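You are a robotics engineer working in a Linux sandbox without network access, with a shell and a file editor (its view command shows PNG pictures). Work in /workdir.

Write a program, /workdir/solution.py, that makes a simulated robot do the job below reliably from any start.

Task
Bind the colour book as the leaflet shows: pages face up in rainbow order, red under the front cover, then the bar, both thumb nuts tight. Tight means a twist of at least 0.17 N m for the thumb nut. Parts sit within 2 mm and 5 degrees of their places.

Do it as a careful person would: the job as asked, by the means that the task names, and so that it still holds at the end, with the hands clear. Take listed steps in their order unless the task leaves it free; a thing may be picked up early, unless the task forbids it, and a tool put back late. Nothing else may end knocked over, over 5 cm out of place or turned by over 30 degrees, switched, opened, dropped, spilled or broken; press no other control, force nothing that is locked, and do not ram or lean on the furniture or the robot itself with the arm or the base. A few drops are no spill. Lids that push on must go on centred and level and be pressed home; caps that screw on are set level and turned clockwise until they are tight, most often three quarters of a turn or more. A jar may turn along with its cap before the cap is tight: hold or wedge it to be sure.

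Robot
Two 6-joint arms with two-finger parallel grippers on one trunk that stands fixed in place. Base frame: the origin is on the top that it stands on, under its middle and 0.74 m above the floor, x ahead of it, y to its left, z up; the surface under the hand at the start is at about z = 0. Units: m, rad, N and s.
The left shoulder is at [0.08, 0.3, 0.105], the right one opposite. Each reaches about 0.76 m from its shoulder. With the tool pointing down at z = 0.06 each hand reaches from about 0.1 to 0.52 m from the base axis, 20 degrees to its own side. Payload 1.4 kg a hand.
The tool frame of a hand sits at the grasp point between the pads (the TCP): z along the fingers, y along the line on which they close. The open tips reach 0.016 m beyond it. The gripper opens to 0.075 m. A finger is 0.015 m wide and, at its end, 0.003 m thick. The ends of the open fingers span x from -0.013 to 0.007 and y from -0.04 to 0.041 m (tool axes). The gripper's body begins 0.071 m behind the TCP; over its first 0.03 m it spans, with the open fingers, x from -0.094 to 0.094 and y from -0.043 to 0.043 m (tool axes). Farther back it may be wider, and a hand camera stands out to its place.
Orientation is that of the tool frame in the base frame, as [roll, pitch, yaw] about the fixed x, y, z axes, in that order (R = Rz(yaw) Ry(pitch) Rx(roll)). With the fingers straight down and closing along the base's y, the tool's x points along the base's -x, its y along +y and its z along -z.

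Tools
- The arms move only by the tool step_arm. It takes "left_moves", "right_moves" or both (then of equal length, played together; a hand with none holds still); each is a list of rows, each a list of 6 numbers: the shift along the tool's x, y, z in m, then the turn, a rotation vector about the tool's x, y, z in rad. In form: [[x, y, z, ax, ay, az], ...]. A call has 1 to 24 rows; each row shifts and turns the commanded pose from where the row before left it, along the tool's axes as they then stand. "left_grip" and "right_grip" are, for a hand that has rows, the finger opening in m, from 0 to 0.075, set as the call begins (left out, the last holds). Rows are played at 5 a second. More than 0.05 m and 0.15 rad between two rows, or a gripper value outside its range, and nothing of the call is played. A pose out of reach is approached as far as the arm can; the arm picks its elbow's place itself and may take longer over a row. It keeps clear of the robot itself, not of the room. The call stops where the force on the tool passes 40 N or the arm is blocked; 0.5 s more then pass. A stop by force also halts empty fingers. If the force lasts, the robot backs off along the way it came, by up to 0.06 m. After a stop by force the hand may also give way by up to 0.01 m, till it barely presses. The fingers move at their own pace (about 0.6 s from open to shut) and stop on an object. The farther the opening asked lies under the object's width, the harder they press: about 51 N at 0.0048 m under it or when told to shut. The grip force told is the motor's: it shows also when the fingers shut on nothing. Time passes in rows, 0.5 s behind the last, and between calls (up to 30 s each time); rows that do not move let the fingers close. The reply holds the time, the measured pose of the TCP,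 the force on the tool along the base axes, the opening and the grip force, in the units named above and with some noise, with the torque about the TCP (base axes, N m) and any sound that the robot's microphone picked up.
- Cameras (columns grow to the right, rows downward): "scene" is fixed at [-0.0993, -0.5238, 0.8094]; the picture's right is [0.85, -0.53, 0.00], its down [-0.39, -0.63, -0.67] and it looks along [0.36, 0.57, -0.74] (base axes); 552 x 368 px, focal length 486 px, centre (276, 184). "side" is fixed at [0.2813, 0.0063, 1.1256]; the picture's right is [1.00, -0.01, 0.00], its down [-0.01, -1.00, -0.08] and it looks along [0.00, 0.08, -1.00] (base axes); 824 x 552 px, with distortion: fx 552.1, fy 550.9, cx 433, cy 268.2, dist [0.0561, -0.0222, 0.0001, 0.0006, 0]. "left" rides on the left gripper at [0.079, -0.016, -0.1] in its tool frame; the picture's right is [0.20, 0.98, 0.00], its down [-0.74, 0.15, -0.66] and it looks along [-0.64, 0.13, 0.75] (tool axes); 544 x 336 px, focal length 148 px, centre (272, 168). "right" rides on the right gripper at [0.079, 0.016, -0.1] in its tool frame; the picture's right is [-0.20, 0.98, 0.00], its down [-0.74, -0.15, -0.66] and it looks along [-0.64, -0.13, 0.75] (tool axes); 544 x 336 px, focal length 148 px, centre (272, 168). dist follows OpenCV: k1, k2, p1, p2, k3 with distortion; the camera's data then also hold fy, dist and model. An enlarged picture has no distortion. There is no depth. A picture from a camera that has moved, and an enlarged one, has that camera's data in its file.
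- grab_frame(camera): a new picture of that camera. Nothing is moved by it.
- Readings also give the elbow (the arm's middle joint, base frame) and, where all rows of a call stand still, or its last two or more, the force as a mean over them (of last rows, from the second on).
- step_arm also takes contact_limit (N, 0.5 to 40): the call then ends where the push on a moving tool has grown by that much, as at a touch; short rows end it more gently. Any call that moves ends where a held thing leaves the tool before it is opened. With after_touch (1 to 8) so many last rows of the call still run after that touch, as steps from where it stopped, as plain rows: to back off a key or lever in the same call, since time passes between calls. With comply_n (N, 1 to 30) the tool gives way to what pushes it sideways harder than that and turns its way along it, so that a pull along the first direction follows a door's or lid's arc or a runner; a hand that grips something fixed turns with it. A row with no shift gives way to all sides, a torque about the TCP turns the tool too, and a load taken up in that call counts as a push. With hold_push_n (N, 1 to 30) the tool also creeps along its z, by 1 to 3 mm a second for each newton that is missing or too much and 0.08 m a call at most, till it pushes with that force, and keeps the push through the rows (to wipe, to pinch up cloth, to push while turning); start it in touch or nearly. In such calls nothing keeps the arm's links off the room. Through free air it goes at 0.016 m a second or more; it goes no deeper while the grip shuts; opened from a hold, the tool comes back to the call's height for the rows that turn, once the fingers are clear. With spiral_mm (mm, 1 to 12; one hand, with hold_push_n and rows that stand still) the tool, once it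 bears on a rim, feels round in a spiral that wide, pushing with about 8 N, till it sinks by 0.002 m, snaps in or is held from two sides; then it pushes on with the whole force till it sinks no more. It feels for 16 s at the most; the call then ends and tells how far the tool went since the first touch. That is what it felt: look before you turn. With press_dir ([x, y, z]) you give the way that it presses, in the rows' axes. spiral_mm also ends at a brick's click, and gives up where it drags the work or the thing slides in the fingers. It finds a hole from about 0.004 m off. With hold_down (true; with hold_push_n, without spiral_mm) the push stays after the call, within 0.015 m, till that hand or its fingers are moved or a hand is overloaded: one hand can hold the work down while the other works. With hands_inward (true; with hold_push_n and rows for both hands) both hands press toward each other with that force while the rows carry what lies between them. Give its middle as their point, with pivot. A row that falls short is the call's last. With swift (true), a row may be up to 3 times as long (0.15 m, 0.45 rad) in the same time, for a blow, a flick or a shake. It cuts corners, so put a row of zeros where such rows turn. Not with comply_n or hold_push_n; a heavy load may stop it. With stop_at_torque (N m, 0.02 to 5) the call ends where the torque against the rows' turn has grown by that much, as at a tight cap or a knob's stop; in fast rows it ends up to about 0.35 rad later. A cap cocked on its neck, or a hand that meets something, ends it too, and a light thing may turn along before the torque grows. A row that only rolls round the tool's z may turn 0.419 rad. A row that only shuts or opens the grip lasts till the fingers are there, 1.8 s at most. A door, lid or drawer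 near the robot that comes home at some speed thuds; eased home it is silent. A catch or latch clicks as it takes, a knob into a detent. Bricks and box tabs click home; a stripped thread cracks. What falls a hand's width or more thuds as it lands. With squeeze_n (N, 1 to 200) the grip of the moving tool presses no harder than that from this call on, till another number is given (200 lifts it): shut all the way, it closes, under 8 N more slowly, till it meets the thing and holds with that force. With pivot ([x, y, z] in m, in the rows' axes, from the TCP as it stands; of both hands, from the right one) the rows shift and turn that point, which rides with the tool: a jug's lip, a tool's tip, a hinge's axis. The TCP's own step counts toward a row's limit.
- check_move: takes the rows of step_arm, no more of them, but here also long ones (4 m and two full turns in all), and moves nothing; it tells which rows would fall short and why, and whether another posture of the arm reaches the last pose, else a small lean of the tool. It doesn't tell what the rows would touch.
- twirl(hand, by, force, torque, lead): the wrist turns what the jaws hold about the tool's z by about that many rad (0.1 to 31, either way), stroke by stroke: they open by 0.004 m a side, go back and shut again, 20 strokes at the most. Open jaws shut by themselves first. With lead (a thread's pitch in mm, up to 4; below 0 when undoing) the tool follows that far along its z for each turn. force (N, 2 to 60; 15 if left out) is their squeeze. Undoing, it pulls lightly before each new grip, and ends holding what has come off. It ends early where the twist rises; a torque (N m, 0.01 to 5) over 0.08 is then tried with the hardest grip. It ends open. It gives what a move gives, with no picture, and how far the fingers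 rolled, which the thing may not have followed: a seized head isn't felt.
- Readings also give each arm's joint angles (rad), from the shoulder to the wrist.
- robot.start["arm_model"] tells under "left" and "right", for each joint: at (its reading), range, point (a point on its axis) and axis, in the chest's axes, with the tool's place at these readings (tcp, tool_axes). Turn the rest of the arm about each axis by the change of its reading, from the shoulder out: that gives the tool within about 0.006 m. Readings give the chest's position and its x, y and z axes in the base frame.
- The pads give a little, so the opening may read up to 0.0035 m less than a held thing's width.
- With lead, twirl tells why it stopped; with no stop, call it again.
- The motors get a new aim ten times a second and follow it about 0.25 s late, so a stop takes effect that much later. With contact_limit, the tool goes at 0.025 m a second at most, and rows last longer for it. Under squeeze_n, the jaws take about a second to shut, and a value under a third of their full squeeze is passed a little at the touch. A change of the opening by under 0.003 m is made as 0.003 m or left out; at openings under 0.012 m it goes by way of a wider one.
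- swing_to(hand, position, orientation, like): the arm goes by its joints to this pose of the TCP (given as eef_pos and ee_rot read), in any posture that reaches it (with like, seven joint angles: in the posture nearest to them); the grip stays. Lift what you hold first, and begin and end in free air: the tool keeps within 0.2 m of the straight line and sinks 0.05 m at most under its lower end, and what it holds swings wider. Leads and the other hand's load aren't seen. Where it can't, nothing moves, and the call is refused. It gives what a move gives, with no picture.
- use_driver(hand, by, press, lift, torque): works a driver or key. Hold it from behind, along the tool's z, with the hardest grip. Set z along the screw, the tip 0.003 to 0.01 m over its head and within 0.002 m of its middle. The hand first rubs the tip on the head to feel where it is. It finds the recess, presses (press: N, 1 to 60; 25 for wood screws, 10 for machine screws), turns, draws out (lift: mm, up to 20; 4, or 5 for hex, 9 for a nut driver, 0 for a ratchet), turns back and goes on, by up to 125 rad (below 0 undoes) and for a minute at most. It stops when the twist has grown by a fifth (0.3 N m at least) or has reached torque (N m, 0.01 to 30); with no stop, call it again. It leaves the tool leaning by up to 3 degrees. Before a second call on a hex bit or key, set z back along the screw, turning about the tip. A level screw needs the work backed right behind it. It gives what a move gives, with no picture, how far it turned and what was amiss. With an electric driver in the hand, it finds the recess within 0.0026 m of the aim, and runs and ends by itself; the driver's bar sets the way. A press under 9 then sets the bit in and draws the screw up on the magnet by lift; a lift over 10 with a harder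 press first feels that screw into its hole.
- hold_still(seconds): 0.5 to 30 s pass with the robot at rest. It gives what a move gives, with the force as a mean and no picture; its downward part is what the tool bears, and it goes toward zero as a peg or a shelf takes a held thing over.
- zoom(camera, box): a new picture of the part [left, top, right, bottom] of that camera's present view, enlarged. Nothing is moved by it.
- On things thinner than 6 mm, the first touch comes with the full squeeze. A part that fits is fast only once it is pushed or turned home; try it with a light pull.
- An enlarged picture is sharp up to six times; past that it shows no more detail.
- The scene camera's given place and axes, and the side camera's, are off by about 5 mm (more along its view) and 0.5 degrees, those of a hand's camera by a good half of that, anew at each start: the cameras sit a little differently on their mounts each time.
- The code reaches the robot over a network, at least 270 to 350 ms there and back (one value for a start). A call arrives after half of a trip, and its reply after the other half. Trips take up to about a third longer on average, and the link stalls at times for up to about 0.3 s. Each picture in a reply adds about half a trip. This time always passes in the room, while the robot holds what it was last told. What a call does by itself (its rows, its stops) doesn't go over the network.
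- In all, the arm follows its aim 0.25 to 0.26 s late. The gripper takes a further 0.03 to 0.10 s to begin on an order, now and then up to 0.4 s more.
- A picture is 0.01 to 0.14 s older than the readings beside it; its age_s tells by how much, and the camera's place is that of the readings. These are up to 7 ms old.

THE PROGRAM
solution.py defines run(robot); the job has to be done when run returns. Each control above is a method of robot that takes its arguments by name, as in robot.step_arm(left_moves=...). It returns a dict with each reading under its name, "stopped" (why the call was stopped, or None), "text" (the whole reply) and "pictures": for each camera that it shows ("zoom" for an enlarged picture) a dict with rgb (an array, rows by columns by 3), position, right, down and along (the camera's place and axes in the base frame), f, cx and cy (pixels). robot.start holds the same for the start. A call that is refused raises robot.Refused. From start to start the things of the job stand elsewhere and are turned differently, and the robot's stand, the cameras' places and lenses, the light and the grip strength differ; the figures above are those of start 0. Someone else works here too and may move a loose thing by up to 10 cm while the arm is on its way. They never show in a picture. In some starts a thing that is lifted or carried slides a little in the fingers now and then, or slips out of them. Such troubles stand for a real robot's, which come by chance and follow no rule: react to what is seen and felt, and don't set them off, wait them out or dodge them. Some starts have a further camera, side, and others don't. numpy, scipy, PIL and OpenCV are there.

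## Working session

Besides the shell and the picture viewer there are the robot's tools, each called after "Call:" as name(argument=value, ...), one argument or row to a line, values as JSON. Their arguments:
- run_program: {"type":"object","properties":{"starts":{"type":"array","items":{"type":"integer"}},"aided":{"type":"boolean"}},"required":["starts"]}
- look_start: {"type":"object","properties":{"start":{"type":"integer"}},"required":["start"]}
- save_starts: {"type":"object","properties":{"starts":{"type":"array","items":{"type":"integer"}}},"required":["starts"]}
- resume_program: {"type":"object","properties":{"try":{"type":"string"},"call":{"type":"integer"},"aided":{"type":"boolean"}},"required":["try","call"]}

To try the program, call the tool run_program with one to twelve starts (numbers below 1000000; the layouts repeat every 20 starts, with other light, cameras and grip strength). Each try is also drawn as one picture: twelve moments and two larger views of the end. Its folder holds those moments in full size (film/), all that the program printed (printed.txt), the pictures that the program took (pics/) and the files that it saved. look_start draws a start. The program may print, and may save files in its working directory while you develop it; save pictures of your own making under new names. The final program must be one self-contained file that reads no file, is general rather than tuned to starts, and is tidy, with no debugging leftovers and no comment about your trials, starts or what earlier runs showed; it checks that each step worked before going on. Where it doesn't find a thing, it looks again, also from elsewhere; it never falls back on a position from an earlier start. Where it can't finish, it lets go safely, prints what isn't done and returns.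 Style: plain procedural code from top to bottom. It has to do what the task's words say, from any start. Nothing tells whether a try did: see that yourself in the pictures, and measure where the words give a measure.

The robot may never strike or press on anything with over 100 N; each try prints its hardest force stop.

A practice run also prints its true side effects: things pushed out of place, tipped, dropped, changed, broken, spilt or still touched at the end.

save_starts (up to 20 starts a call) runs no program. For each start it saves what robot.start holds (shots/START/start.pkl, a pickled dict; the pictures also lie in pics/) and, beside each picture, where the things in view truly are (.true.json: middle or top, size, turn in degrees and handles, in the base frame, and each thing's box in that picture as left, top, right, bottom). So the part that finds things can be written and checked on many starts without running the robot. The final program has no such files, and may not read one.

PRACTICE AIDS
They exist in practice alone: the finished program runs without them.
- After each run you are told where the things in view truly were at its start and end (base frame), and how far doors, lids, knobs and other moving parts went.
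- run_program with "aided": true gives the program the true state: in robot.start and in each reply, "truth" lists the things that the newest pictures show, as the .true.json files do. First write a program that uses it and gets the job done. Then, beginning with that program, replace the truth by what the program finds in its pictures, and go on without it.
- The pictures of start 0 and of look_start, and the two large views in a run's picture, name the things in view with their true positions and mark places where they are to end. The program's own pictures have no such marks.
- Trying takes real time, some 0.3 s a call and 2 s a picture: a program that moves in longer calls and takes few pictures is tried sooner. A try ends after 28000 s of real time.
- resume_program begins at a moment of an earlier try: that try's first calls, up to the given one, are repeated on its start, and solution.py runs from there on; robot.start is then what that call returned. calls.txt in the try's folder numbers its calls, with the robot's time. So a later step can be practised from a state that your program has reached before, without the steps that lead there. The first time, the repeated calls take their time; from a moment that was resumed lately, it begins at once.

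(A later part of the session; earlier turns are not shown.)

```bash
cd /workdir && cat dev/t.sh; grep -n "STATE" runs/052_start68/trace.txt | tail -1; awk '/> add_layer.*bar/{f=1} f' runs/052_start68/trace.txt | grep -v "measure \|set_aim\|measure_posts" | cut -c1-175 | awk '/tips_in_holes|tip_through_hole/{last=$0; next} {if(last!=""){print last; last=""} print}' | head -75
```

```text
# t.sh run from to [exclude pattern] [width]
awk -v a=$2 -v b=$3 '$1>=a && $1<=b' /workdir/runs/$1/trace.txt | grep -v -E "${4:-ZZZ}" | sed 's/array//g; s/F\[0 0 0\]//; s/\([ [(-]\)0\.\([0-9]\)/\1.\2/g; s/, / /g' | tr -s ' ' | cut -c1-${5:-190}
1201: 625   919  STATE ('add_layer', 'bar')
 625   919  > add_layer [L R]  bar
 625   919   > fetch [L R]  bar L (318.3 77.2 39.0 y-87.6 t0.0)
 625   919    > pick L  bar (0.0 0.0 9.5 y180.0 t180.0)
 627   930       travel L (271.7 318.4 58.5 y-90.1 t180.0) = True [-1.6  0.8 -1.7 -0.1  7.3  4.6]
 629   932       move L (271.8 318.1 23.3 y-90.1 t180.0) = True (array([-1.3,  1.6, -0.8, -0.7,  8.6,  1. ]), array([0.7, 1.7, 3.7]))
 631   937       move L (270.3 319.5 80.0 y-90.1 t179.5) = True (array([-0.3,  0.2,  1. ,  3.5, -3.7,  2.2]), array([-1.3,  1.2, -4.1]))
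 633   938       check_load L = v633 (-1.3 0.2 -8.0 y-0.1 t0.4) w17.3 z [64.7 64.8] F[0 0 0]
 633   938    < pick  = True 
 633   938   < fetch  = True 
 633   938   > sight_posts L 
 635   949      travel L (258.3 73.4 77.0 y92.4 t179.6) (273.2 74.1 69.0 y92.4 t179.6) = True [-1.1  0.5  1.3 -1.5  0.6  0.9]
 636   949      check_load L  = v636 (-1.4 0.2 -7.8 y-0.1 t0.7) w17.3 z [54.3 54.4] F[0 0 0]
 636   949   < sight_posts  = True 
 636   949   > slide_on L 
 636   949    > pass_rim L  (300.3 76.1 6.0 y-87.6 t0.0)  0 0.0022 2
 637   953       move L (318.3 75.5 67.4 y92.4 t179.3) = True (array([-0.3, -0.4, -0.3,  3.4, -4.6, -2.7]), array([-8.6,  5.4, -1.9]))
 654   971       tip_through_hole  = (300.6 76.0 6.0 y-87.6 t0.0) M [ 0.5 -0.1  2.4  0.3 -0.1  2.1]
 656   976       lower_shoulder L 0.0069 = True z [45.1 43. ] F[-4.4  2.9  1.3]
 657   976       check_load L = v657 (-1.4 0.2 -7.9 y-0.1 t1.9) w17.3 z [44.9 42.6] F[0 0 0]
 657   976    < pass_rim  = (300.6 76.0 6.0 y-87.6 t0.0) 
 657   976    > pass_rim L  (300.5 77.2 6.0 y-87.8 t0.0)  0.0110 0.0022 6
 658   978       move L (318.6 76.6 56.5 y92.3 t178.1) = True (array([ 0.3, -0. , -0.2, -1.4,  0.9, -1.3]), array([ 5.9, -6.1,  1.8]))
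 659   978       check_load L = v659 (-1.4 0.0 -7.6 y-0.2 t2.1) w17.3 z [40.5 40.5] F[0 0 0]
 659   978       tips_in_holes  = (300.2 76.5 6.0 y-87.6 t0.0) M [ 0.6  0.8 -8.5  0.2  0.8 -8.5]
 661   980       check_load L = v661 (-1.6 0.1 -7.5 y-0.1 t3.0) w17.3 z [40.3 40.5] F[0 0 0]
 661   980       tips_in_holes  = (300.3 76.0 6.0 y-87.5 t0.0) M [ 0.7  0.6 -8.7  0.4  0.6 -8.5]
 663   982       check_load L = v663 (-1.4 0.2 -7.9 y-0.1 t2.5) w17.3 z [39.7 40. ] F[0 0 0]
 663   982       tips_in_holes  = (300.4 76.0 6.0 y-87.4 t0.0) M [ 0.7  0.3 -9.2  0.4  0.2 -9. ]
 665   985       check_load L = v665 (-1.4 0.0 -7.3 y-0.0 t2.5) w17.3 z [41.  40.4] F[0 0 0]
 665   985       tips_in_holes  = (299.6 76.6 6.0 y-87.7 t0.0) M [-0.   0.1 -8.   0.3  0.1 -8.6]
 667   987       check_load L = v667 (-1.4 0.0 -7.5 y-0.1 t2.4) w17.3 z [40.5 40.4] F[0 0 0]
 667   987       tips_in_holes  = (300.4 76.0 6.0 y-87.0 t0.0) M [-0.1 -0.1 -8.5 -1.  -0.2 -8.6]
 669   989       check_load L = v669 (-1.4 0.2 -8.0 y-0.1 t3.0) w17.3 z [39.2 40.1] F[0 0 0]
 669   989       tips_in_holes  = (300.5 75.9 6.0 y-87.3 t0.0) M [ 0.5 -0.8 -9.8  0.1 -0.8 -8.9]
 671   991       check_load L = v671 (-1.3 0.1 -7.8 y-0.0 t3.8) w17.3 z [40.  40.6] F[0 0 0]
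 671   991       tips_in_holes  = (300.5 75.9 6.0 y-87.2 t0.0) M [ 0.  -0.7 -9.  -0.  -0.7 -8.4]
 673   994       check_load L = v673 (-1.3 0.1 -7.8 y-0.0 t3.6) w17.3 z [39.9 40.2] F[0 0 0]
 673   994       tips_in_holes  = (300.2 75.6 6.0 y-87.4 t0.0) M [ 0.  -0.7 -9.1  0.2 -0.7 -8.7]
 675   998       lower_shoulder L 0.0068 = True z [36.4 36.3] F[-4.4  3.3  2.7]
 676   998       check_load L = v676 (-1.2 0.0 -7.5 y-0.0 t4.1) w17.3 z [38.  34.5] F[0 0 0]
 677  1000       move L (318.7 75.5 56.2 y92.7 t175.9) = True (array([ 0.5,  1.1, -1.9,  6. ,  0.1,  1.1]), array([ 6.6, -8.1,  2.3]))
 678  1000       check_load L = v678 (-1.7 -0.0 -6.8 y-0.0 t3.5) w17.3 z [39.3 38.2] F[0 0 0]
 678  1000       tips_in_holes  = (301.0 76.3 6.0 y-87.2 t0.0) M [ -0.6   1.   -9.7  -0.7   1.  -10.8]
 680  1003       check_load L = v680 (-1.2 0.2 -7.8 y-0.1 t3.7) w17.3 z [38.  37.8] F[0 0 0]
 680  1003       tips_in_holes  = (301.0 76.4 6.0 y-87.4 t0.0) M [ -0.3   0.5 -10.9  -0.1   0.5 -11.2]
 682  1005       check_load L = v682 (-1.2 0.2 -8.0 y-0.1 t3.9) w17.3 z [39.3 39.3] F[0 0 0]
 682  1005       tips_in_holes  = (300.7 76.6 6.0 y-87.7 t0.0) M [ 0.   0.2 -9.7  0.6  0.2 -9.6]
 684  1007       check_load L = v684 (-1.2 0.2 -7.9 y-0.1 t3.7) w17.3 z [39.4 39.1] F[0 0 0]
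 684  1007       tips_in_holes  = (300.4 76.7 6.0 y-87.4 t0.0) M [-0.   0.3 -9.6 -0.1  0.3 -9.8]
 686  1012       lower_shoulder L 0.0059 = True z [37.9 36.9] F[-3.3  1.9  3.7]
 687  1012       check_load L = v687 (-1.7 0.1 -7.2 y0.0 t3.3) w17.3 z [38.6 36.6] F[0 0 0]
 688  1014       move L (318.6 76.2 56.3 y92.7 t176.7) = True (array([ 0.8,  0.9, -2.6,  2.5,  9.5,  3.2]), array([ 8.6, -6.1,  1. ]))
 689  1014       check_load L = v689 (-1.1 0.3 -8.1 y-0.0 t3.3) w17.3 z [37.2 37.3] F[0 0 0]
 689  1014       tips_in_holes  = (300.6 76.6 6.3 y-87.2 t0.0) M [  0.5   0.4 -12.1   0.4   0.4 -11.9]
 691  1016       check_load L = v691 (-1.1 0.3 -8.2 y-0.1 t4.2) w17.3 z [37.2 37.3] F[0 0 0]
 691  1016       tips_in_holes  = (300.3 77.2 6.3 y-87.2 t0.0) M [  0.6   0.4 -12.1   0.7   0.4 -12. ]
 693  1018       check_load L = v693 (-1.1 0.1 -7.9 y-0.1 t3.7) w17.3 z [40.9 42.3] F[0 0 0]
 693  1018       tips_in_holes  = (301.0 77.1 6.3 y-87.0 t0.0) M [ 0.8 -0.4 -8.4  0.5 -0.4 -7. ]
 695  1021       check_load L = v695 (-1.1 0.1 -7.8 y-0.1 t3.9) w17.3 z [41.  41.8] F[0 0 0]
 695  1021       tips_in_holes  = (301.4 77.8 6.3 y-87.1 t0.0) M [ 0.8 -0.3 -8.3  0.6 -0.3 -7.5]
 697  1023       check_load L = v697 (-1.1 0.2 -7.9 y-0.1 t3.5) w17.3 z [40.8 41.8] F[0 0 0]
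 697  1023       tips_in_holes  = (301.4 77.9 6.3 y-87.0 t0.0) M [ 0.6 -0.4 -8.4  0.6 -0.4 -7.5]
 699  1025       check_load L = v699 (-1.1 0.1 -7.8 y-0.1 t3.8) w17.3 z [40.9 41.7] F[0 0 0]
 699  1025       tips_in_holes  = (301.3 77.7 6.3 y-87.1 t0.0) M [ 0.6 -0.3 -8.4  0.6 -0.3 -7.5]
 701  1028       check_load L = v701 (-1.1 0.1 -7.8 y-0.1 t4.0) w17.3 z [40.9 41.7] F[0 0 0]
 701  1028       tips_in_holes  = (301.4 77.9 6.3 y-87.1 t0.0) M [ 0.6 -0.4 -8.4  0.6 -0.3 -7.6]
 703  1030       check_load L = v703 (-1.1 0.2 -7.9 y-0.1 t3.5) w17.3 z [40.6 41.7] F[0 0 0]
 703  1030       tips_in_holes  = (301.0 77.5 6.3 y-87.1 t0.0) M [ 0.2 -0.8 -8.7  0.2 -0.8 -7.5]
 705  1034       lower_shoulder L 0.0080 = True z [36.8 36.8] F[-6.   4.8  2.8]
 706  1034       check_load L = v706 (-1.0 0.4 -8.5 y-0.2 t4.0) w17.3 z [36.7 35.3] F[0 0 0]
 707  1034       check_load L = v707 (-1.1 0.4 -8.5 y-0.2 t4.1) w17.3 z [36.8 35.1] F[0 0 0]
 707  1034       tips_in_holes  = (301.4 78.4 6.3 y-87.1 t0.0) M [ -0.1  -0.2 -12.4  -0.2  -0.2 -14.1]
 709  1037       check_load L = v709 (-1.1 0.4 -8.4 y-0.1 t4.3) w17.3 z [37.4 35.6] F[0 0 0]
 709  1037       tips_in_holes  = (301.5 77.9 6.3 y-86.9 t0.0) M [  0.   -0.  -11.9  -0.3  -0.  -13.6]
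 711  1039       check_load L = v711 (-1.0 0.3 -7.9 y0.0 t4.7) w17.3 z [44.7 43.7] F[0 0 0]
```

```bash
cd /workdir && sed -n '/^def _rel/,/^_wrap/p' runs/044_start45/solution.py | cut -c1-220| head -8; sed -n '/^def experiment/,$p' runs/044_start45/solution.py | cut -c1-200 | head -40; grep -h "turn_nut" runs/044_start45/trace.txt | tail -14 | awk '{print $1,$2,$5,$7,$9,$11,$(NF-1),$NF}'; sh dev/t.sh 044_start45 780 825 "measure|check_load" 150 | tail -32
```

```text
def _rel():
    t = _T['last'].get('truth', [])
    return ' '.join('%s%d' % (x['name'][-3], x['yaw']) for x in sorted(t, key=lambda x: -x['centre'][1]) if x['name'] in ('front cover', 'thumb nut') and x['centre'][2] > 0.025)
_wrap('turn_nut', args=False, after=lambda r, arm, tool, c, a, b, p, s: 'to %.2f press %.0f raw %.2f lag %.1f w%.1f F%s %s %s' % (b, p, arm['twist'], (arm['aims'] - arm['q'])[5] * 1e3, arm['width'] * 1e3, _force(arm), _p
def experiment(arms, world):
    global running_stroke, run_down
    arm, helper = arms
    old, old_run = running_stroke, run_down
    class Done(Exception): pass
    def running_stroke(arm, thread, span):
        thread['height'] -= 8 * MM
        old(arm, thread, span)
        thread['height'] += 8 * MM
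        if thread['seated'] and thread['height'] < 10 * MM: release(arm); raise Done
    try: add_nut(arms, world, 0)
    except Done: pass
    make_way(arms, arm); nut, h = inspect_nut(arm, world, 0)
    _say('OVER height', h)
    make_way(arms, helper)
    wedge(helper, world, (3, 6, 10, 14))
    for k in range(3):
        grab(arm, nut)
        r = go(0.07, 22, 3, top=0.85)
        nut = drop()
        if r or k == 1: break
_STATES = b'eJzFWnk8VOv/t4eUFu3bVN+LUkibVD7MKJVIkrRqMMyMMTPNYuu6KpLJWMpQIW1KKJUkbR5L9W0PUUJUtKtpkxL5nZkzU+69Mfq97u/+zh9zzvl83ufM+3k/n2f7PGeDWrz2BCXpsVoULDIUqnmQGQyRvaWKUN2DwfLwEdlaCZVuYMdNoRqZ48sVrRYZ
752 1290 -0.0350 3.15 11 0.08 n29 v-88
754 1293 0.0250 3.50 11 0.13 n9 v-88
755 1295 0.0150 3.84 11 0.13 n-10 v-88
768 1322 -0.0250 0.35 11 0.09 n-30 v-88
769 1324 -0.0350 0.70 11 0.08 n-50 v-88
770 1326 -0.0250 1.05 11 0.09 n-69 v-88
771 1328 -0.0450 1.40 11 0.07 n-89 v-88
772 1330 -0.0450 1.75 11 0.07 n-109 v-88
773 1332 -0.0050 2.10 11 0.11 n-129 v-88
774 1334 -0.0150 2.45 11 0.10 n-148 v-88
775 1337 0.0150 2.80 11 0.13 n-168 v-88
776 1339 0.0150 3.15 11 0.13 n173 v-88
777 1341 -0.0050 3.50 11 0.11 n159 v-88
780 1345 0.1017 3.84 11 0.16 n142 v-89
 781 1347 move L (327.1 51.4 54.0 y28.2 t179.2) = True (([ 1.2 -.1 1.2 2.6 -6.7 1.6]) ([-1.4 .3 1.4]))
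 783 1350 move L (328.3 51.3 80.0 y28.3 t179.4) = True (([ 1.2 -1.1 -.1 2. -1.6 -.2]) ([-.1 -.6 -4.2]))
 784 1352 set_aim L = None 
 786 1359 travel L (329.6 50.6 80.0 y-162.8 t180.0) = True [ 1.3 1.8 1.3 .9 -1.3 7.5]
 787 1359 book_by_bar = (311.3 3.9 5.3 y-90.3 t0.0) 
 788 1359 inspect_nut = [(329.9 51.7 49.4 y-78.3 t0.0) .0071] 
 788 1359 OVER height .007118622081301651
 789 1364 travel L (295.6 409.9 120.0 y-155.0 t174.3) = True [ .4 1.6 1.9 4.5 -5.3 22.7]
 790 1365 set_aim R = None 
 791 1369 travel R (329.0 -44.2 80.0 y163.6 t180.0) = True [-2. 1.6 2.8 2.5 2.7 -.3]
 792 1369 book_by_bar = (313.3 11.4 5.3 y-88.6 t0.0) 
 794 1378 travel R (271.6 -47.6 53.3 y-88.6 t140.0) (271.6 -47.6 18.3 y-88.6 t140.0) = True [ .5 -1.2 -.6 -11.1 4.4 3.5]
 795 1380 move R (271.6 -47.6 18.3 y-88.6 t140.0) = True (([ -.6 -.6 -1.3 5.2 6.5 -10.4]) ([ 2.5 2.8 -1. ]))
 796 1382 move R (271.6 -47.6 18.3 y-88.6 t140.0) = True (([-3.5 .8 -4.8 11. 31.2 -1.3]) ([1.4 1. 1.1]))
 797 1383 move R (271.6 -47.6 18.3 y-88.6 t140.0) = True (([-4.6 1.4 -6.1 12.7 38.4 1.7]) ([2.2 2.8 4.3]))
 798 1385 move R (271.6 -47.6 18.3 y-88.6 t140.0) = True (([-4.8 1.7 -6.5 12.7 41.5 3.7]) ([ 1. -.6 5.2]))
 799 1386 set_aim L = None 
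 800 1390 travel L (329.9 51.7 80.0 y-160.0 t180.0) = True [-1.4 -3.2 -.7 2.4 2.3 -9.5]
 802 1393 travel L (329.9 51.7 61.1 y-152.0 t180.0) = True [-2.4 .1 -5.5 12. 11.5 -4. ]
 804 1396 OVER grab 28.0
 805 1398 move L (328.2 52.0 55.4 y-156.1 t179.1) = True (([-.2 .9 -1.1 4. 3.9 14.1]) ([-6.5 5.2 -.1]))
 807 1401 move L (328.1 52.2 55.4 y-160.1 t179.1) = True (([ .4 .9 -1.1 1.4 2.1 32.1]) ([-5.7 4.9 1.3]))
 809 1404 move L (328.1 52.3 55.4 y-164.1 t179.1) = True (([ 1.4 .8 -.7 2.7 4. 32. ]) ([-5.5 6.7 .2]))
 811 1407 move L (328.1 52.5 55.4 y-168.1 t179.1) = True (([ 2.5 -.4 -.6 -1.1 -.6 40.7]) ([-7.4 6.5 1.4]))
 813 1410 move L (328.2 52.7 55.4 y-172.1 t179.1) = True (([ 2.3 -.1 -.5 -2.2 -.6 42.7]) ([-5.6 5.2 .3]))
 815 1413 move L (328.2 52.8 55.4 y-176.1 t179.1) = True (([ 6.6 -2.4 -.6 -7.1 -9.8 59.3]) ([-4.3 3.6 .3]))
 817 1416 move L (328.2 53.0 55.4 y179.8 t179.1) = True (([ 7.4 -3.3 -.2 -16. -14.4 92.1]) ([.9 2. 3.1]))
 819 1419 move L (328.3 53.1 55.4 y175.8 t179.1) = True (([ 14. -7.3 -.1 -26.9 -44.8 79.5]) ([-4.4 5.1 -.5]))
 821 1422 move L (328.3 53.3 55.4 y171.8 t179.1) = True (([ 16.2 -9.2 -.5 -36.9 -56.4 107. ]) ([1.7 1.6 5.3]))
 822 1423 OVER p3 t(0 0) -130:0.17 -130:0.27 -134:0.33 -137:0.30 -141:0.35 -140:0.51 -141:0.74 -140:0.61 -140:0.85 Fz5 M-.32 .11 w22.7 z54.9 t3.3 bar 
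 823 1425 move L (344.7 43.9 54.9 y177.8 t176.7) = True (([ 2.6 -.5 1. -3.9 -10.4 10.4]) ([-1.5 1.8 -.7]))
 825 1428 move L (347.5 43.8 55.9 y178.3 t176.0) = True (([ .4 0. -.1 -.6 -.8 3.4]) ([ .6 -.1 -.2]))
```

```bash
cd /workdir && cat dev/vis.py | sed -n '95,251p'; cat dev/det.py
```

```text
        rim = [(x * length / 2, y * width / 2) for x in (-1, 1) for y in (-1, 1)]
    return apply(T, [[x, y, z] for x, y in rim for z in (0, -height)])


def finger_outline(width):
    corners = FINGER + [0, width / 2, 0]
    return [corners * [1, side, 1] for side in (-1, 1)]


# ---------------------------------------------------------------- pictures

def camera_of(picture):
    U, _, V = np.linalg.svd(np.c_[picture['right'], picture['down'], picture['along']])
    return pose(U @ V, picture['position'])


def project(view, X):
    P = apply(inv(view['camera']), X)
    return P[..., :2] / np.maximum(P[..., 2:], 0.005) * view['f'] + view['centre']


def sample(image, uv):
    flat = uv.reshape(-1, uv.shape[-2], 2).astype(np.float32).clip(-9999, 9999)
    out = cv2.remap(image, flat, None, cv2.INTER_LINEAR)
    return out.reshape(uv.shape[:-1] + image.shape[2:])


def make_view(picture, camera, tool=None, width=0.0):
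    """A picture with the pose of its camera, and the part of it that the gripper leaves clear."""
    rgb = np.asarray(picture['rgb'], np.float32)
    view = dict(rgb=rgb, camera=camera, tool=tool, f=picture['f'], fields={},
                centre=np.array([picture['cx'], picture['cy']]) - 0.5)
    view['image'] = cv2.GaussianBlur(rgb @ OPPONENT, (0, 0), 0.7)
    view['clear'] = np.pad(np.ones(np.subtract(rgb.shape[:2], 4), np.float32), 2)
    return view if tool is None else without(view, [apply(tool, solid) for solid in finger_outline(width) + [PALM]])


def without(view, solids, margin=3):
    """The same view, less what some convex solids hide."""
    hidden = np.zeros(view['clear'].shape, np.uint8)
    for solid in solids:
        corners = project(view, solid).clip(-9999, 9999).round().astype(np.int32)
        cv2.fillPoly(hidden, [cv2.convexHull(corners)], 1)
    hidden = cv2.dilate(hidden, np.ones((2 * margin + 1, 2 * margin + 1)))
    return dict(view, clear=view['clear'] * (1 - hidden), fields={})


def through_hole(view, kind, T, hole):
    """The same view, less all that doesn't show through one hole of a part."""
    clear = view['clear']
    for z in (0, -SIZE[kind][2]):
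        rim = project(view, apply(T, arc(holes(kind)[hole] + [0, 0, z], HOLE_RADIUS - 0.3 * MM, 0, 24)[:, :3]))
        clear = clear * cv2.fillPoly(np.zeros_like(clear), [rim.round().astype(np.int32)], 1)
    return dict(view, clear=clear, fields={})


def edge_field(image):
    """Thin edges as vectors of doubled angle, of length 1 where the edge is plain to see."""
    gx, gy = cv2.Sobel(image, -1, 1, 0) / 8, cv2.Sobel(image, -1, 0, 1) / 8
    z = ((gx + 1j * gy) ** 2).sum(2)
    g, angle = np.sqrt(np.abs(z)), np.angle(z) / 2
    grid = np.dstack(np.meshgrid(np.arange(g.shape[1]), np.arange(g.shape[0])))
    normal = np.dstack([np.cos(angle), np.sin(angle)])
    ridge = (g >= sample(g, grid + normal)) & (g >= sample(g, grid - normal))
    strength = ridge * g ** 2 / (g ** 2 + FAINT_EDGE ** 2)
    return (np.dstack([np.cos(2 * angle), np.sin(2 * angle)]) * strength[..., None]).astype(np.float32)


def blurred_field(view, blur):
    fields = view['fields']
    if 0 not in fields:
        fields[0] = edge_field(view['image']) * view['clear'][..., None]
    if blur not in fields:
        fields[blur] = cv2.GaussianBlur(fields[0], (0, 0), blur) * (blur * 2.5)
    return fields[blur]


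def normals_at(view, X, along):
    uv = project(view, X)
    t = project(view, X + along * 1e-4) - uv
    return uv, t[..., ::-1] * [-1, 1] / (norm(t, axis=-1, keepdims=True) + 1e-12)


def match(view, edges, T, offsets, blur):
    """How well an outline lies on the picture's edges at each of many offsets from a pose."""
    R = Rotation.from_rotvec(offsets[:, 3:]).as_matrix() @ T[:3, :3]
    X = edges[:, :3] @ R.transpose(0, 2, 1) + (T[:3, 3] + offsets[:, :3])[:, None]
    uv, n = normals_at(view, X, edges[:, 3:6] @ R.transpose(0, 2, 1))
    z = sample(blurred_field(view, blur), uv)
    fit = z[..., 0] * (n[..., 0] ** 2 - n[..., 1] ** 2) + z[..., 1] * 2 * n[..., 0] * n[..., 1]
    return (fit.clip(-0.2, 1) + 0.3 * (1 - sample(view['clear'], uv))).mean(1)


def eye_in(view, T):
    return apply(inv(T), view['camera'][:3, 3])


def pixel_size(view, T):
    return apply(inv(view['camera']), T[:3, 3])[2] / view['f']


def search(view, edges, T, spread):
    """A random search, from coarse to fine, for the pose near T that fits an outline best."""
    rng = np.random.default_rng(0)
    spread = np.asarray(spread, float)
    reach = max(spread[:3].max(), spread[3:].max() * np.abs(edges[:, :3]).max() / 2) / pixel_size(view, T)
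    offsets = rng.normal(size=(1200, 6)) * spread
    offsets[0] = 0
    for step in range(9):
        blur = min((1, 1.5, 2, 3, 4, 6), key=lambda b: abs(b - reach * 0.4 * 0.7 ** step))
        score = match(view, edges, T, offsets, blur) - 0.003 * ((offsets / (spread + 1e-9)) ** 2).sum(1)
        best = offsets[np.argsort(-score)[:30]]
        noise = (best[rng.integers(30, size=300)] - best[rng.integers(30, size=300)]) * 0.4
        noise += rng.normal(size=(300, 6)) * spread * 0.3 * 0.7 ** step
        offsets = np.vstack([best, best[rng.integers(30, size=300)] + noise])
    return moved(T, offsets[0])


def edge_hits(view, edges, T, reach):
    """For each point of an outline: its pixel, its normal, how far off the edge is, and how sure that is."""
    uv, n = normals_at(view, apply(T, edges[:, :3]), edges[:, 3:6] @ T[:3, :3].T)
    s = np.arange(-reach - 0.75, reach + 0.76, 0.25)
    across = uv[:, None] + n[:, None] * s[:, None]
    along = n[:, None, ::-1] * [-0.7, 0.7]
    profile = sum(sample(view['image'], across + k * along) for k in (-1, 0, 1)) / 3
    g = norm(profile[:, 4:] - profile[:, :-4], axis=2)
    g, s = (g[:, :-2] + 2 * g[:, 1:-1] + g[:, 2:]) / 4, s[3:-3]
    peaks = (g[:, 1:-1] >= g[:, :-2]) & (g[:, 1:-1] >= g[:, 2:])
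    k = (peaks * g[:, 1:-1] * np.exp(-0.5 * (s[1:-1] / reach * 1.5) ** 2)).argmax(1)
    rows = np.arange(len(g))
    a, b, c = g[rows, k], g[rows, k + 1], g[rows, k + 2]
    offset = s[k + 1] + 0.125 * ((a - c) / (a - 2 * b + c - 1e-6)).clip(-1, 1)
    clear = sample(view['clear'], uv) > 0.99
    return uv, n, offset, clear * peaks[rows, k] * b ** 2 / (b ** 2 + FAINT_EDGE ** 2), clear


def refine(view, edges, T, prior, spread, reaches=(3, 2, 2, 1.5)):
    """Fits an outline to a fraction of a pixel."""
    stiffness = np.diag(1 / (np.asarray(spread) + 1e-7) ** 2)
    for reach in reaches:
        uv, n, offset, weight, clear = edge_hits(view, edges, T, reach)
        J = np.array([((project(view, apply(moved(T, d), edges[:, :3])) - uv) * n).sum(1) / 1e-5
                      for d in np.eye(6) * 1e-5]).T
        d = np.zeros(6)
        for _ in range(5):
            w = weight / (1 + ((J @ d - offset) / (reach / 4)) ** 2) / EDGE_NOISE ** 2
            information = J.T @ (J * w[:, None])
            d = np.linalg.solve(information + stiffness, J.T @ (w * offset) + stiffness @ gap(prior, T))
        T = moved(T, d)
    return dict(pose=T, information=information, numbers=edges[:, 6], clear=clear,
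                hits=weight * (np.abs(J @ d - offset) < 1.0))


def support(fit, *numbers, least=5):
    """The share of some edges that was found, of what was in view; None if too little was in view."""
    chosen = np.isin(fit['numbers'], numbers) & fit['clear']
    return float(fit['hits'][chosen].mean()) if chosen.sum() >= least else None


# ---------------------------------------------------------------- finding parts

def candidates(view, kind, height, count):
    """Level poses at which a part's outline shows in the picture, laid flat as seen from above."""
    cell = (1.0 if kind == 'nut' else 1.5) * MM
    centre = view['camera'][:2, 3] + 0.13 * view['camera'][:2, 2]
    xs, ys = (np.arange(c - 0.26, c + 0.26, cell) for c in centre)
    ground = np.dstack([*np.meshgrid(xs, ys), np.full((len(ys), len(xs)), height)])
    uv = project(view, ground)
    clear = cv2.erode(sample(view['clear'], uv), np.ones((3, 3)))
    field = cv2.GaussianBlur(edge_field(sample(view['image'], uv)) * clear[..., None], (0, 0), 1.5) * 3.75
    edges = outline(kind, np.array([0, 0, 1.0]))
    edges = edges[edges[:, 6] != 1] if kind == 'nut' else edges[edges[:, 6] < 4]
    yaws = [0.0] if kind == 'nut' else np.arange(-90, 90, 3) * DEG
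    r = int(np.abs(edges[:, :2]).max() * 1.1 / cell) + 2
    scores = []
    for yaw in yaws:
        col, row = (apply(level([0, 0, 0], yaw), edges[:, :3])[:, :2] / cell + r).round().astype(int).T
        angle = 2 * (np.arctan2(edges[:, 4], edges[:, 3]) + yaw + np.pi / 2)
        kernel = np.zeros((2, 2 * r + 1, 2 * r + 1), np.float32)
        kernel[:, row, col] = np.array([np.cos(angle), np.sin(angle)]) / len(edges)
        scores.append(sum(cv2.filter2D(field[..., i], -1, kernel[i], borderType=cv2.BORDER_CONSTANT)
                          for i in range(2)))
    best, which = np.max(scores, 0), np.argmax(scores, 0)
    peaks = np.argwhere((best == cv2.dilate(best, np.ones((11, 11)))) & (best > 0.22))
    peaks = sorted(map(tuple, peaks), key=lambda at: -best[at])[:count]
    return [level(ground[at], yaws[which[at]]) for at in peaks]


def colours_at(view, T, points):
    uv = project(view, apply(T, points))
    return sample(view['rgb'], uv)[sample(view['clear'], uv) > 0.99]


def hole_contrast(view, kind, T):
    """How plainly the less plain of a part's holes shows at a pose."""
    contrasts = []
    for centre in holes(kind):
        inner, outer = (colours_at(view, T, arc(centre, r, 0, 12)[:, :3]) for r in (1.8 * MM, 6.2 * MM))
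        if min(len(inner), len(outer)) > 8:
            around = np.median(outer, 0)
            contrasts.append((norm(inner - around, axis=1).mean() - norm(outer - around, axis=1).mean())
                             / (norm(around) + 40))
    return min(contrasts, default=0.0)


def face_colour(view, kind, T):
    """Hue in degrees, saturation and brightness of the plain strip that carries the holes."""
    if kind == 'nut':
        points = arc([0, 0, 0], 8 * MM, 0, 24)[:, :3]
    else:
        xs = np.r_[-0.069, -0.062, np.linspace(-0.036, 0.036, 9), 0.062, 0.069]
        points = np.array([[x, holes(kind)[0, 1] + y, 0] for x in xs for y in (-4 * MM, 4 * MM)])
    colours = colours_at(view, T, points)
    colour = np.median(colours, 0) if len(colours) else np.zeros(3)
    return cv2.cvtColor(colour.reshape(1, 1, 3).astype(np.float32) / 255, cv2.COLOR_RGB2HSV)[0, 0]


def colour_gap(a, b):
    """How unlike two colours are. Glare changes the saturation much more than the hue, unless the colour is pale."""
    hue = wrap((a[0] - b[0]) * DEG) / (10 * DEG) * min(a[1], b[1], 0.4) / 0.4
    return np.hypot(hue, (min(a[1], 0.6) - min(b[1], 0.6)) / 0.15)


def navy(colour):
    return 205 < colour[0] < 262 and colour[2] < 0.55


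def brass_share(fit):
    """How much of what a fitted nut covers in the picture has the colour of brass."""
    view = fit['view']
    covered = view['clear'] > without(view, [solid_of('nut', fit['pose'])], 0)['clear']
    hue, saturation, _ = cv2.cvtColor(view['rgb'] / 255, cv2.COLOR_RGB2HSV)[covered].T
    return ((28 < hue) & (hue < 58) & (saturation > 0.2)).sum() / max(1, len(hue))


def measure(view, kind, guess, spread, turnable=True):
    """Fits a part near a guessed pose. A page is turned end for end if its holes show on the other side."""
    spread = np.r_[spread[:5], 0.2] if kind == 'nut' else spread
    edges = outline(kind, eye_in(view, guess))
    T = search(view, edges if kind in ('nut', 'bar') else edges[edges[:, 6] < 4], guess, spread)
    if turnable and kind in ('page', 'front cover'):
        if hole_contrast(view, kind, T @ HALF_TURN) > hole_contrast(view, kind, T) + 0.04:
            T, guess = T @ HALF_TURN, guess @ HALF_TURN
    fit = refine(view, outline(kind, eye_in(view, T)), T, guess, spread)
    sides = [support(fit, i, least=8) for i in range(2 if kind == 'nut' else 4)]
    return dict(fit, kind=kind, view=view, sides=sorted(side for side in sides if side is not None),
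                holes=hole_contrast(view, kind, fit['pose']), colour=face_colour(view, kind, fit['pose']))


def sound(fit, least=0.5, mean=0.75, count=3):
    """Whether enough of a part's outline was found to rely on the fit."""
    sides = fit['sides']
    in_view = sides and fit['clear'].mean() > 0.3 if fit['kind'] == 'nut' else len(sides) >= count
    return bool(in_view) and sides[0] >= least and np.mean(sides) >= mean


def measure_posts(view, book, spread, which=(0, 1), length=0.0095):
    """Fits the posts' tips near a guessed pose of the back cover. Tells for each post how much of it was found."""
    edges = post_outline(eye_in(view, book), length)
    edges = edges[np.isin(edges[:, 6] % 2, which)]
    fit = refine(view, edges, search(view, edges, book, spread), book, spread)
    return dict(fit, found=[support(fit, 10 + i, 12 + i, 14 + i) or 0.0 for i in (0, 1)])


def measure_fallen(view, point):
    """Fits a nut near a point, whether it lies on its boss, on its top or on its side."""
    lies = [(0, 0), (np.pi, 0)] + [(np.pi / 2, yaw) for yaw in np.arange(0, 360, 30) * DEG]
    fits = []
    for tilt, yaw in lies:
        fit = dict(pose=level(point, yaw) @ tilted(tilt) @ shift(z=NUT_WHEEL / 2))
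        for size in (7 * MM, 1.5 * MM):
            fit = measure(view, 'nut', fit['pose'], np.array([size, size, size, 0.17, 0.17, 0.17]))
        fits.append(fit)
    return max(fits, key=lambda fit: (fit['hits'] - 0.55 * fit['clear']).sum())
```

```bash
cd /workdir && sh dev/t.sh 052_start68 750 905 "measure |set_aim|> slide|> sight|< slide" 165 | awk '/tips_in_holes|tip_through_hole/{last=$0; next} /measure_posts/{mp=$0; next} /check_load/{cl=$0; next} {if(mp!=""){print mp; mp=""} if(cl!=""){print cl; cl=""} if(last!=""){print last; last=""} print}' | head -70
```

```text
 761 1099 measure_posts v761 (304.3 76.5 6.6 y-84.8 t0.0) [ .8 .8 .2 2. 2. 10. ] = posts[(303.7 77.1 6.6 y-84.6 t0.0) [.69 .48] n[36 24]] 
 761 1099 check_load L = v761 (-1.1 .3 -7.8 y-.1 t4.5) w17.3 z [40.1 40.4] 
 761 1099 tips_in_holes = (303.7 77.2 6.6 y-84.6 t0.0) M [ .7 -.8 -9.4 .4 -.8 -9.1]
 763 1104 lower_shoulder L .0064 = True z [36.8 36.1] F[-5.8 4.6 2.2]
 764 1104 check_load L = v764 (-1.1 .4 -8.2 y-.1 t4.8) w17.3 z [36.5 34.8] 
 764 1104 < pass_rim = None 
 764 1104 > back_off L bar
 765 1106 move L (321.3 78.0 80.0 y95.3 t176.1) = True (([ 0. .2 -3.6 3.6 6.3 -1.2]) ([ 2.6 -1.7 -3.5]))
 766 1107 < back_off = None 
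 767 1110 travel L (258.5 73.8 77.3 y92.7 t175.2) (273.5 74.5 69.3 y92.7 t175.2) = True [-.3 1.1 -.8 -.3 -3.6 .2]
 768 1110 measure_posts v768 (300.3 76.1 6.0 y-87.6 t0.0) [2.5 2.5 .8 3. 3. 5. ] = posts[(301.1 76.3 5.9 y-87.6 t0.0) [.99 .0] n[52 0]] 
 768 1110 check_load L = v768 (-1.1 .1 -7.4 y-.1 t4.4) w17.3 z [53.3 52.3] 
 768 1110 < sight_posts = True 
 768 1110 > pass_rim L (301.1 76.3 6.6 y-87.6 t0.0) 0 .0022 2
 769 1114 move L (319.3 76.4 67.8 y92.5 t175.6) = True (([-.4 -1.9 .8 -1. 3.3 -.4]) ([-8.8 5.5 -3.1]))
 782 1128 measure_posts v782 (301.3 75.7 6.6 y-87.6 t0.0) [1.5 1.5 0. 0. 0. 0. ] [0] = posts[(301.3 75.9 6.6 y-87.6 t0.0) [.98 .0] n[13 0]] 
 782 1128 tip_through_hole = (301.3 75.9 6.6 y-87.6 t0.0) M [ .2 -0. 4.3 .2 -0. 3.5]
 784 1132 lower_shoulder L .0088 = True z [50.2 48.5] F[-3.5 2.6 3.4]
 792 1139 measure_posts v792 (301.6 76.2 6.4 y-87.6 t0.0) [1.5 1.5 0. 0. 0. 0. ] [0] = posts[(301.6 76.3 6.4 y-87.6 t0.0) [.98 .0] n[17 0]] 
 785 1132 check_load L = v785 (-1.1 .2 -7.7 y0.0 t4.1) w17.3 z [49.3 48.9] 
 792 1139 tip_through_hole = (301.6 76.3 6.4 y-87.6 t0.0) M [ .2 -0. 3. .4 -0. 3.3]
 794 1144 lower_shoulder L .0078 = True z [49.2 48.9] F[-6.2 5.5 2.5]
 795 1144 check_load L = v795 (-1.1 .3 -7.7 y0.1 t4.0) w17.3 z [48.6 48.7] 
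 795 1144 < pass_rim = None 
 795 1144 > back_off L bar
 796 1146 move L (319.6 76.5 80.0 y92.6 t176.6) = True (([ .2 .5 -1.3 3.1 3.8 -.5]) ([-1.1 1. -4.5]))
 797 1148 < back_off = None 
 798 1150 travel L (259.3 73.8 77.3 y92.4 t176.0) (274.3 74.5 69.3 y92.4 t176.0) = True [ 0. 1.5 -1.1 2.7 2.7 -.9]
 799 1150 measure_posts v799 (301.1 76.3 6.6 y-87.6 t0.0) [2.5 2.5 .8 3. 3. 5. ] = posts[(301.1 76.3 6.4 y-87.6 t0.0) [.98 .0] n[52 0]] 
 799 1150 check_load L = v799 (-1.2 .1 -7.6 y-.0 t3.4) w17.3 z [52.6 52.3] 
 799 1150 < sight_posts = True 
 799 1150 > pass_rim L (301.1 76.3 6.0 y-87.6 t0.0) 0 .0022 2
 800 1154 move L (319.3 76.3 67.4 y92.5 t176.6) = True (([ .6 -.1 1. -3.5 -1.9 -.3]) ([-7.7 6.4 -2.2]))
 811 1165 measure_posts v811 (301.5 76.0 6.0 y-87.6 t0.0) [1.5 1.5 0. 0. 0. 0. ] [0] = posts[(301.5 76.1 6.0 y-87.6 t0.0) [.98 .0] n[15 0]] 
 811 1165 tip_through_hole = (301.5 76.1 6.0 y-87.6 t0.0) M [ .2 -.3 3. .3 -.3 3.6]
 813 1170 lower_shoulder L .0081 = True z [49.4 49.1] F[-4.2 3.7 3.5]
 821 1177 measure_posts v821 (301.7 75.8 6.0 y-87.6 t0.0) [1.5 1.5 0. 0. 0. 0. ] [0] = posts[(301.5 76.4 6.0 y-87.6 t0.0) [.98 .0] n[17 0]] 
 814 1170 check_load L = v814 (-1.1 .2 -7.8 y0.0 t3.6) w17.3 z [48.9 48.8] 
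 821 1177 tip_through_hole = (301.5 76.4 6.0 y-87.6 t0.0) M [ .3 -.2 2.3 .4 -.2 2.7]
 823 1182 lower_shoulder L .0072 = True z [49. 49.1] F[-4.4 4.1 3.9]
 824 1182 check_load L = v824 (-1.1 .2 -7.8 y0.0 t4.0) w17.3 z [48.8 49. ] 
 824 1182 < pass_rim = None 
 824 1182 > back_off L bar
 825 1184 move L (319.9 75.9 80.0 y92.5 t176.7) = True (([ .1 .2 -.1 1.6 4. -1.4]) ([ .1 1.3 -4.3]))
 826 1185 > set_back L (150.0 120.0 8.0 y0.0 t0.0)
 827 1192 travel L (150.8 120.2 16.9 y-179.9 t176.0) = True [-2.6 3.1 -0. 16.8 13. 3.7]
 829 1196 move L (149.0 116.3 80.0 y-179.3 t175.7) = True (([ .5 -1.7 1.7 -13.1 -5.2 -.1]) ([-1.7 -.2 -4.5]))
 830 1197 < set_back = None 
 831 1198 < back_off = None 
 831 1198 > fetch [L R] bar L (319.1 77.1 39.0 y-87.6 t0.0)
 831 1198 > find [L R] bar
 832 1201 travel L (180.1 179.8 120.0 y150.0 t174.3) = True [ .8 .5 .3 -3.1 -6.6 8.9]
 832 1201 > scan L [bar]
 834 1201 < scan = [fit[bar (147.3 123.4 7.5 y0.7 t1.0) s[.97 .98 .99 .99] h0.64 hs0.89 c(30 .60 .82)]] 
 834 1201 < find = True 
 834 1201 > pick L bar (.0 .0 9.5 y180.0 t180.0)
 835 1207 travel L (147.3 123.4 52.0 y-179.3 t180.0) = True [ 1.2 1.6 -1.1 7. .9 -1.3]
 837 1209 move L (147.2 123.8 18.0 y-179.7 t180.0) = True (([ .2 1.4 -.8 6.2 4.9 2.1]) ([1.9 .7 3.8]))
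 839 1214 move L (146.8 125.0 80.0 y-179.7 t179.5) = True (([ .5 -0. .7 -.8 -3.8 -4.9]) ([-1.9 -.9 -3.9]))
 841 1215 check_load L = v841 (.6 .3 -8.8 y-.2 t1.1) w17.3 z [63.4 63.8] 
 841 1215 < pick = True 
 841 1215 < fetch = True 
 842 1221 travel L (259.1 75.1 77.9 y92.5 t178.9) (274.0 75.7 69.9 y92.5 t178.9) = True [ .6 -1.7 .9 -2.4 -3.2 -2.4]
 843 1221 measure_posts v843 (301.1 76.3 6.0 y-87.6 t0.0) [2.5 2.5 .8 3. 3. 5. ] = posts[(301.2 76.4 5.9 y-87.6 t0.0) [.93 .0] n[52 0]] 
 843 1221 check_load L = v843 (.5 .2 -8.2 y-.0 t0.9) w17.3 z [54.2 54.2] 
 843 1221 < sight_posts = True 
 843 1221 > pass_rim L (301.2 76.4 6.0 y-87.6 t0.0) 0 .0022 2
 844 1225 move L (319.1 77.6 67.8 y92.4 t179.1) = True (([ 1.1 -1. .5 -.5 -5. -4.1]) ([-8.2 6.1 -3.5]))
 851 1232 measure_posts v851 (301.5 75.9 6.0 y-87.6 t0.0) [1.5 1.5 0. 0. 0. 0. ] [0] = posts[(301.5 75.7 6.0 y-87.6 t0.0) [.98 .0] n[16 0]] 
 851 1232 tip_through_hole = (301.5 75.7 6.0 y-87.6 t0.0) M [ .5 -.6 2.8 .2 -.6 3.2]
```

```bash
cd /workdir && ls && wc -l dev/{const,geo,vis,det,arm,seek,hand,nut,trace}.py && cat build.sh && cat dev/const.py dev/geo.py
```

```text
__pycache__
build.sh
dev
mont.py
pics
runs
shots
solution.py
start0
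   76 dev/const.py
   61 dev/geo.py
  251 dev/vis.py
  117 dev/det.py
  371 dev/arm.py
  205 dev/seek.py
  439 dev/hand.py
  402 dev/nut.py
  113 dev/trace.py
 2035 total
cd /workdir/dev; cat $(for f in "$@"; do echo $f.py; done) > ../solution.py; python3 -m py_compile ../solution.py
"""Binds the colour book: threads the pages, the front cover and the bar on the posts, and tightens both nuts.

Each hand's camera finds the parts by their outlines, and the same sightings calibrate the arms.
Units are m, rad, N and s. Poses are 4 x 4 matrices in the base frame.
"""
from itertools import product

import cv2
import numpy as np
from scipy.optimize import linear_sum_assignment
from scipy.spatial.transform import Rotation

inv = np.linalg.inv
norm = np.linalg.norm
MM = 0.001
DEG = np.pi / 180

# The kit. The layers are listed from the back cover up, as the leaflet shows them.
LAYERS = ['pink page', 'purple page', 'blue page', 'green page', 'yellow page', 'orange page', 'red page',
          'front cover', 'bar']
NUTS = ['first nut', 'second nut']
HUE_AND_SATURATION = {'pink page': (-14, 0.44), 'purple page': (-79, 0.58), 'blue page': (-143, 0.65),
                      'green page': (104, 0.7), 'yellow page': (44, 0.75), 'orange page': (26, 0.8),
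                      'red page': (7, 0.85), 'front cover': (40, 0.2)}
SIZE = {'page': (0.150, 0.054, 0.003), 'front cover': (0.150, 0.054, 0.004), 'back cover': (0.150, 0.054, 0.005),
        'bar': (0.150, 0.018, 0.008), 'nut': (0.0253, 0.0253, 0.012)}
LAID_OUT_ON = {'page': 0.014, 'front cover': 0.014, 'back cover': 0.0, 'bar': 0.006, 'nut': 0.006}
HOLE_X, HOLE_Y, HOLE_RADIUS, BORE_RADIUS = 0.048, 0.018, 0.0035, 0.0033
NUT_FLATS, NUT_WHEEL, BOSS_RADIUS, LEAD_IN, PITCH = 14, 0.0091, 0.007, 0.0043, 0.001
POST_RADIUS, POST_LENGTH, THREAD_LENGTH, TIP_RADIUS, CHAMFER = 0.00295, 0.043, 0.011, 0.002, 0.0015

# The robot. A finger's outline is given from its inner face, in tool axes.
JOINTS = [0, 1, 3, 4, 5, 6]
FRICTION = np.array([[-5, -21, -19, -18, -16, -16], [5, 17, 14, 16, 16, 15]]) / 1000
STIFFNESS = np.array([80, 80, 80, 10, 10, 10])
FRICTION_MARGIN, LEAST_CREEP = np.array([2, 2, 2, 4, 4, 4]) / 1000, 0.0018
ERROR_MEAN = np.r_[np.zeros(6), -0.003, -0.001, 0, -0.001, -0.002, -0.0015, np.zeros(12)]
ERROR_SPREAD = np.r_[[0.025] * 5, 0.05, 0.002, 0.001, 0.0005, 0.001, 0.002, 0.001, [6 * MM] * 3, 0.01, 0.025, 0.025,
                     [0.5 * MM] * 3, [0.006] * 3]
FINGER = MM * np.array([[6.1, 25.1, -55.3], [5.8, 7.7, -13.3], [5.7, 2.9, 13.6], [6.0, 0.5, 15.7],
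                        [-6.4, 0.0, 13.4], [-60.6, 2.4, -48.0], [-60.6, 2.4, -66.0], [12.0, 27.0, -68.0]])
FINGER_EDGES = [(12, 0.3, 0.95), (14, 0.0, 1.0), (1, 0.5, 0.5), (3, 0.2, 0.8), (14, 0.02, 0.6)]
PALM = np.array([[x, y, z] for x, z in ((-0.08, -0.06), (0.02, -0.073), (0.02, -0.12), (-0.08, -0.12))
                 for y in (-0.06, 0.06)])
BODY = np.array([[x, y, z] for x in np.linspace(-0.094, 0.094, 7) for y in (-0.043, 0, 0.043) for z in (-0.071, -0.13)])
FINGERTIP, WRIST_FRICTION = 0.0157, 0.11
OPEN, TRAVEL_HEIGHT, EASY_REACH, FULL_REACH, MOST_LEAN = 0.075, 0.08, 0.378, 0.5, 40 * DEG

# How each kind is handled: how far below its top the fingertips go, the squeeze, and where it waits beside the posts.
GRIP_DEPTH = {'page': 0.0055, 'front cover': 0.0065, 'bar': 0.0062, 'nut': 0.008}
SQUEEZE = {'page': 35, 'front cover': 35, 'bar': 35, 'nut': 50}
ASIDE = {'page': 0.0155, 'front cover': 0.0155, 'bar': 0.045}
HOVER = 0.035

# How far over the posts' tips, and over the steps under their threads, a part is lined up before it is lowered.
OVER_TIPS, OVER_STEPS = 0.0022, {'page': 0.0037, 'front cover': 0.0037, 'bar': 0.0022}

# A hand presses on a nut while it turns it, so that the book stays put until the twist tells that the nut is seated.
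# From there the stack gives for at least some angle. Then the twist rises by so much for each radian of the hand.
PRESS, SEATED, TIGHT, GIVE, WIND_UP = 11, 0.05, 0.3, 130 * DEG, 4.5

# How far out the book stands for that at most, and where on it the holding fingertips are.
WORKING_X, HOLD_X, HOLD_Z = 0.29, 0.063, 0.002

# Places to look from, for the left arm: distance from its shoulder, bearing and the tool's heading in degrees.
VIEWPOINTS = [(0.27, 0, 0), (0.30, 35, 10), (0.18, 5, 35), (0.21, -35, -50), (0.32, -35, 0), (0.33, -42, -85),
              (0.30, -62, -55), (0.17, -45, -30), (0.34, -10, 40), (0.34, 15, -40), (0.21, 55, 55), (0.35, 45, 90)]
SURVEYED = 6

# Pictures. Spreads tell how far a guessed pose may be off, as shifts and turns.
OPPONENT = np.array([[0.2, 0.7, 0.4], [0.2, -0.7, 0.4], [0.2, 0, -0.8]], np.float32)
FAINT_EDGE, EDGE_NOISE = 2.5, 0.8
ROUGH = np.array([6 * MM, 6 * MM, 7 * MM, 0.05, 0.05, 0.06])
NEAR = np.array([3 * MM, 3 * MM, 2 * MM, 0.03, 0.03, 0.03])
LEVEL = np.array([1, 1, 0.4, 0.15, 0.15, 1])
HALF_TURN = np.diag([-1.0, -1.0, 1.0, 1.0])


# ---------------------------------------------------------------- poses

def turn(vector):
    return cv2.Rodrigues(np.asarray(vector, float))[0]


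def turn_of(R):
    return Rotation.from_matrix(R).as_rotvec()


def pose(R=np.eye(3), p=(0, 0, 0)):
    T = np.eye(4)
    T[:3, :3], T[:3, 3] = R, p
    return T


def shift(x=0.0, y=0.0, z=0.0):
    return pose(p=(x, y, z))


def level(p, yaw):
    return pose(turn([0, 0, yaw]), p)


def tilted(angle):
    return pose(turn([0, angle, 0]))


def yaw_of(T):
    return np.arctan2(T[1, 0], T[0, 0])


def tilt_of(T):
    return np.arccos(np.clip(T[2, 2], -1, 1))


def wrap(angle):
    return (angle + np.pi) % (2 * np.pi) - np.pi


def apply(T, X):
    return np.asarray(X) @ T[:3, :3].T + T[:3, 3]


def gap(A, B):
    """The shift and turn, in base axes, that lead from pose B to pose A."""
    return np.r_[A[:3, 3] - B[:3, 3], turn_of(A[:3, :3] @ B[:3, :3].T)]


def moved(T, d):
    return pose(turn(d[3:]) @ T[:3, :3], T[:3, 3] + d[:3])


def distance(A, B):
    return norm((A - B)[:2, 3])


def levelled(T):
    return level(T[:3, 3], yaw_of(T))
```

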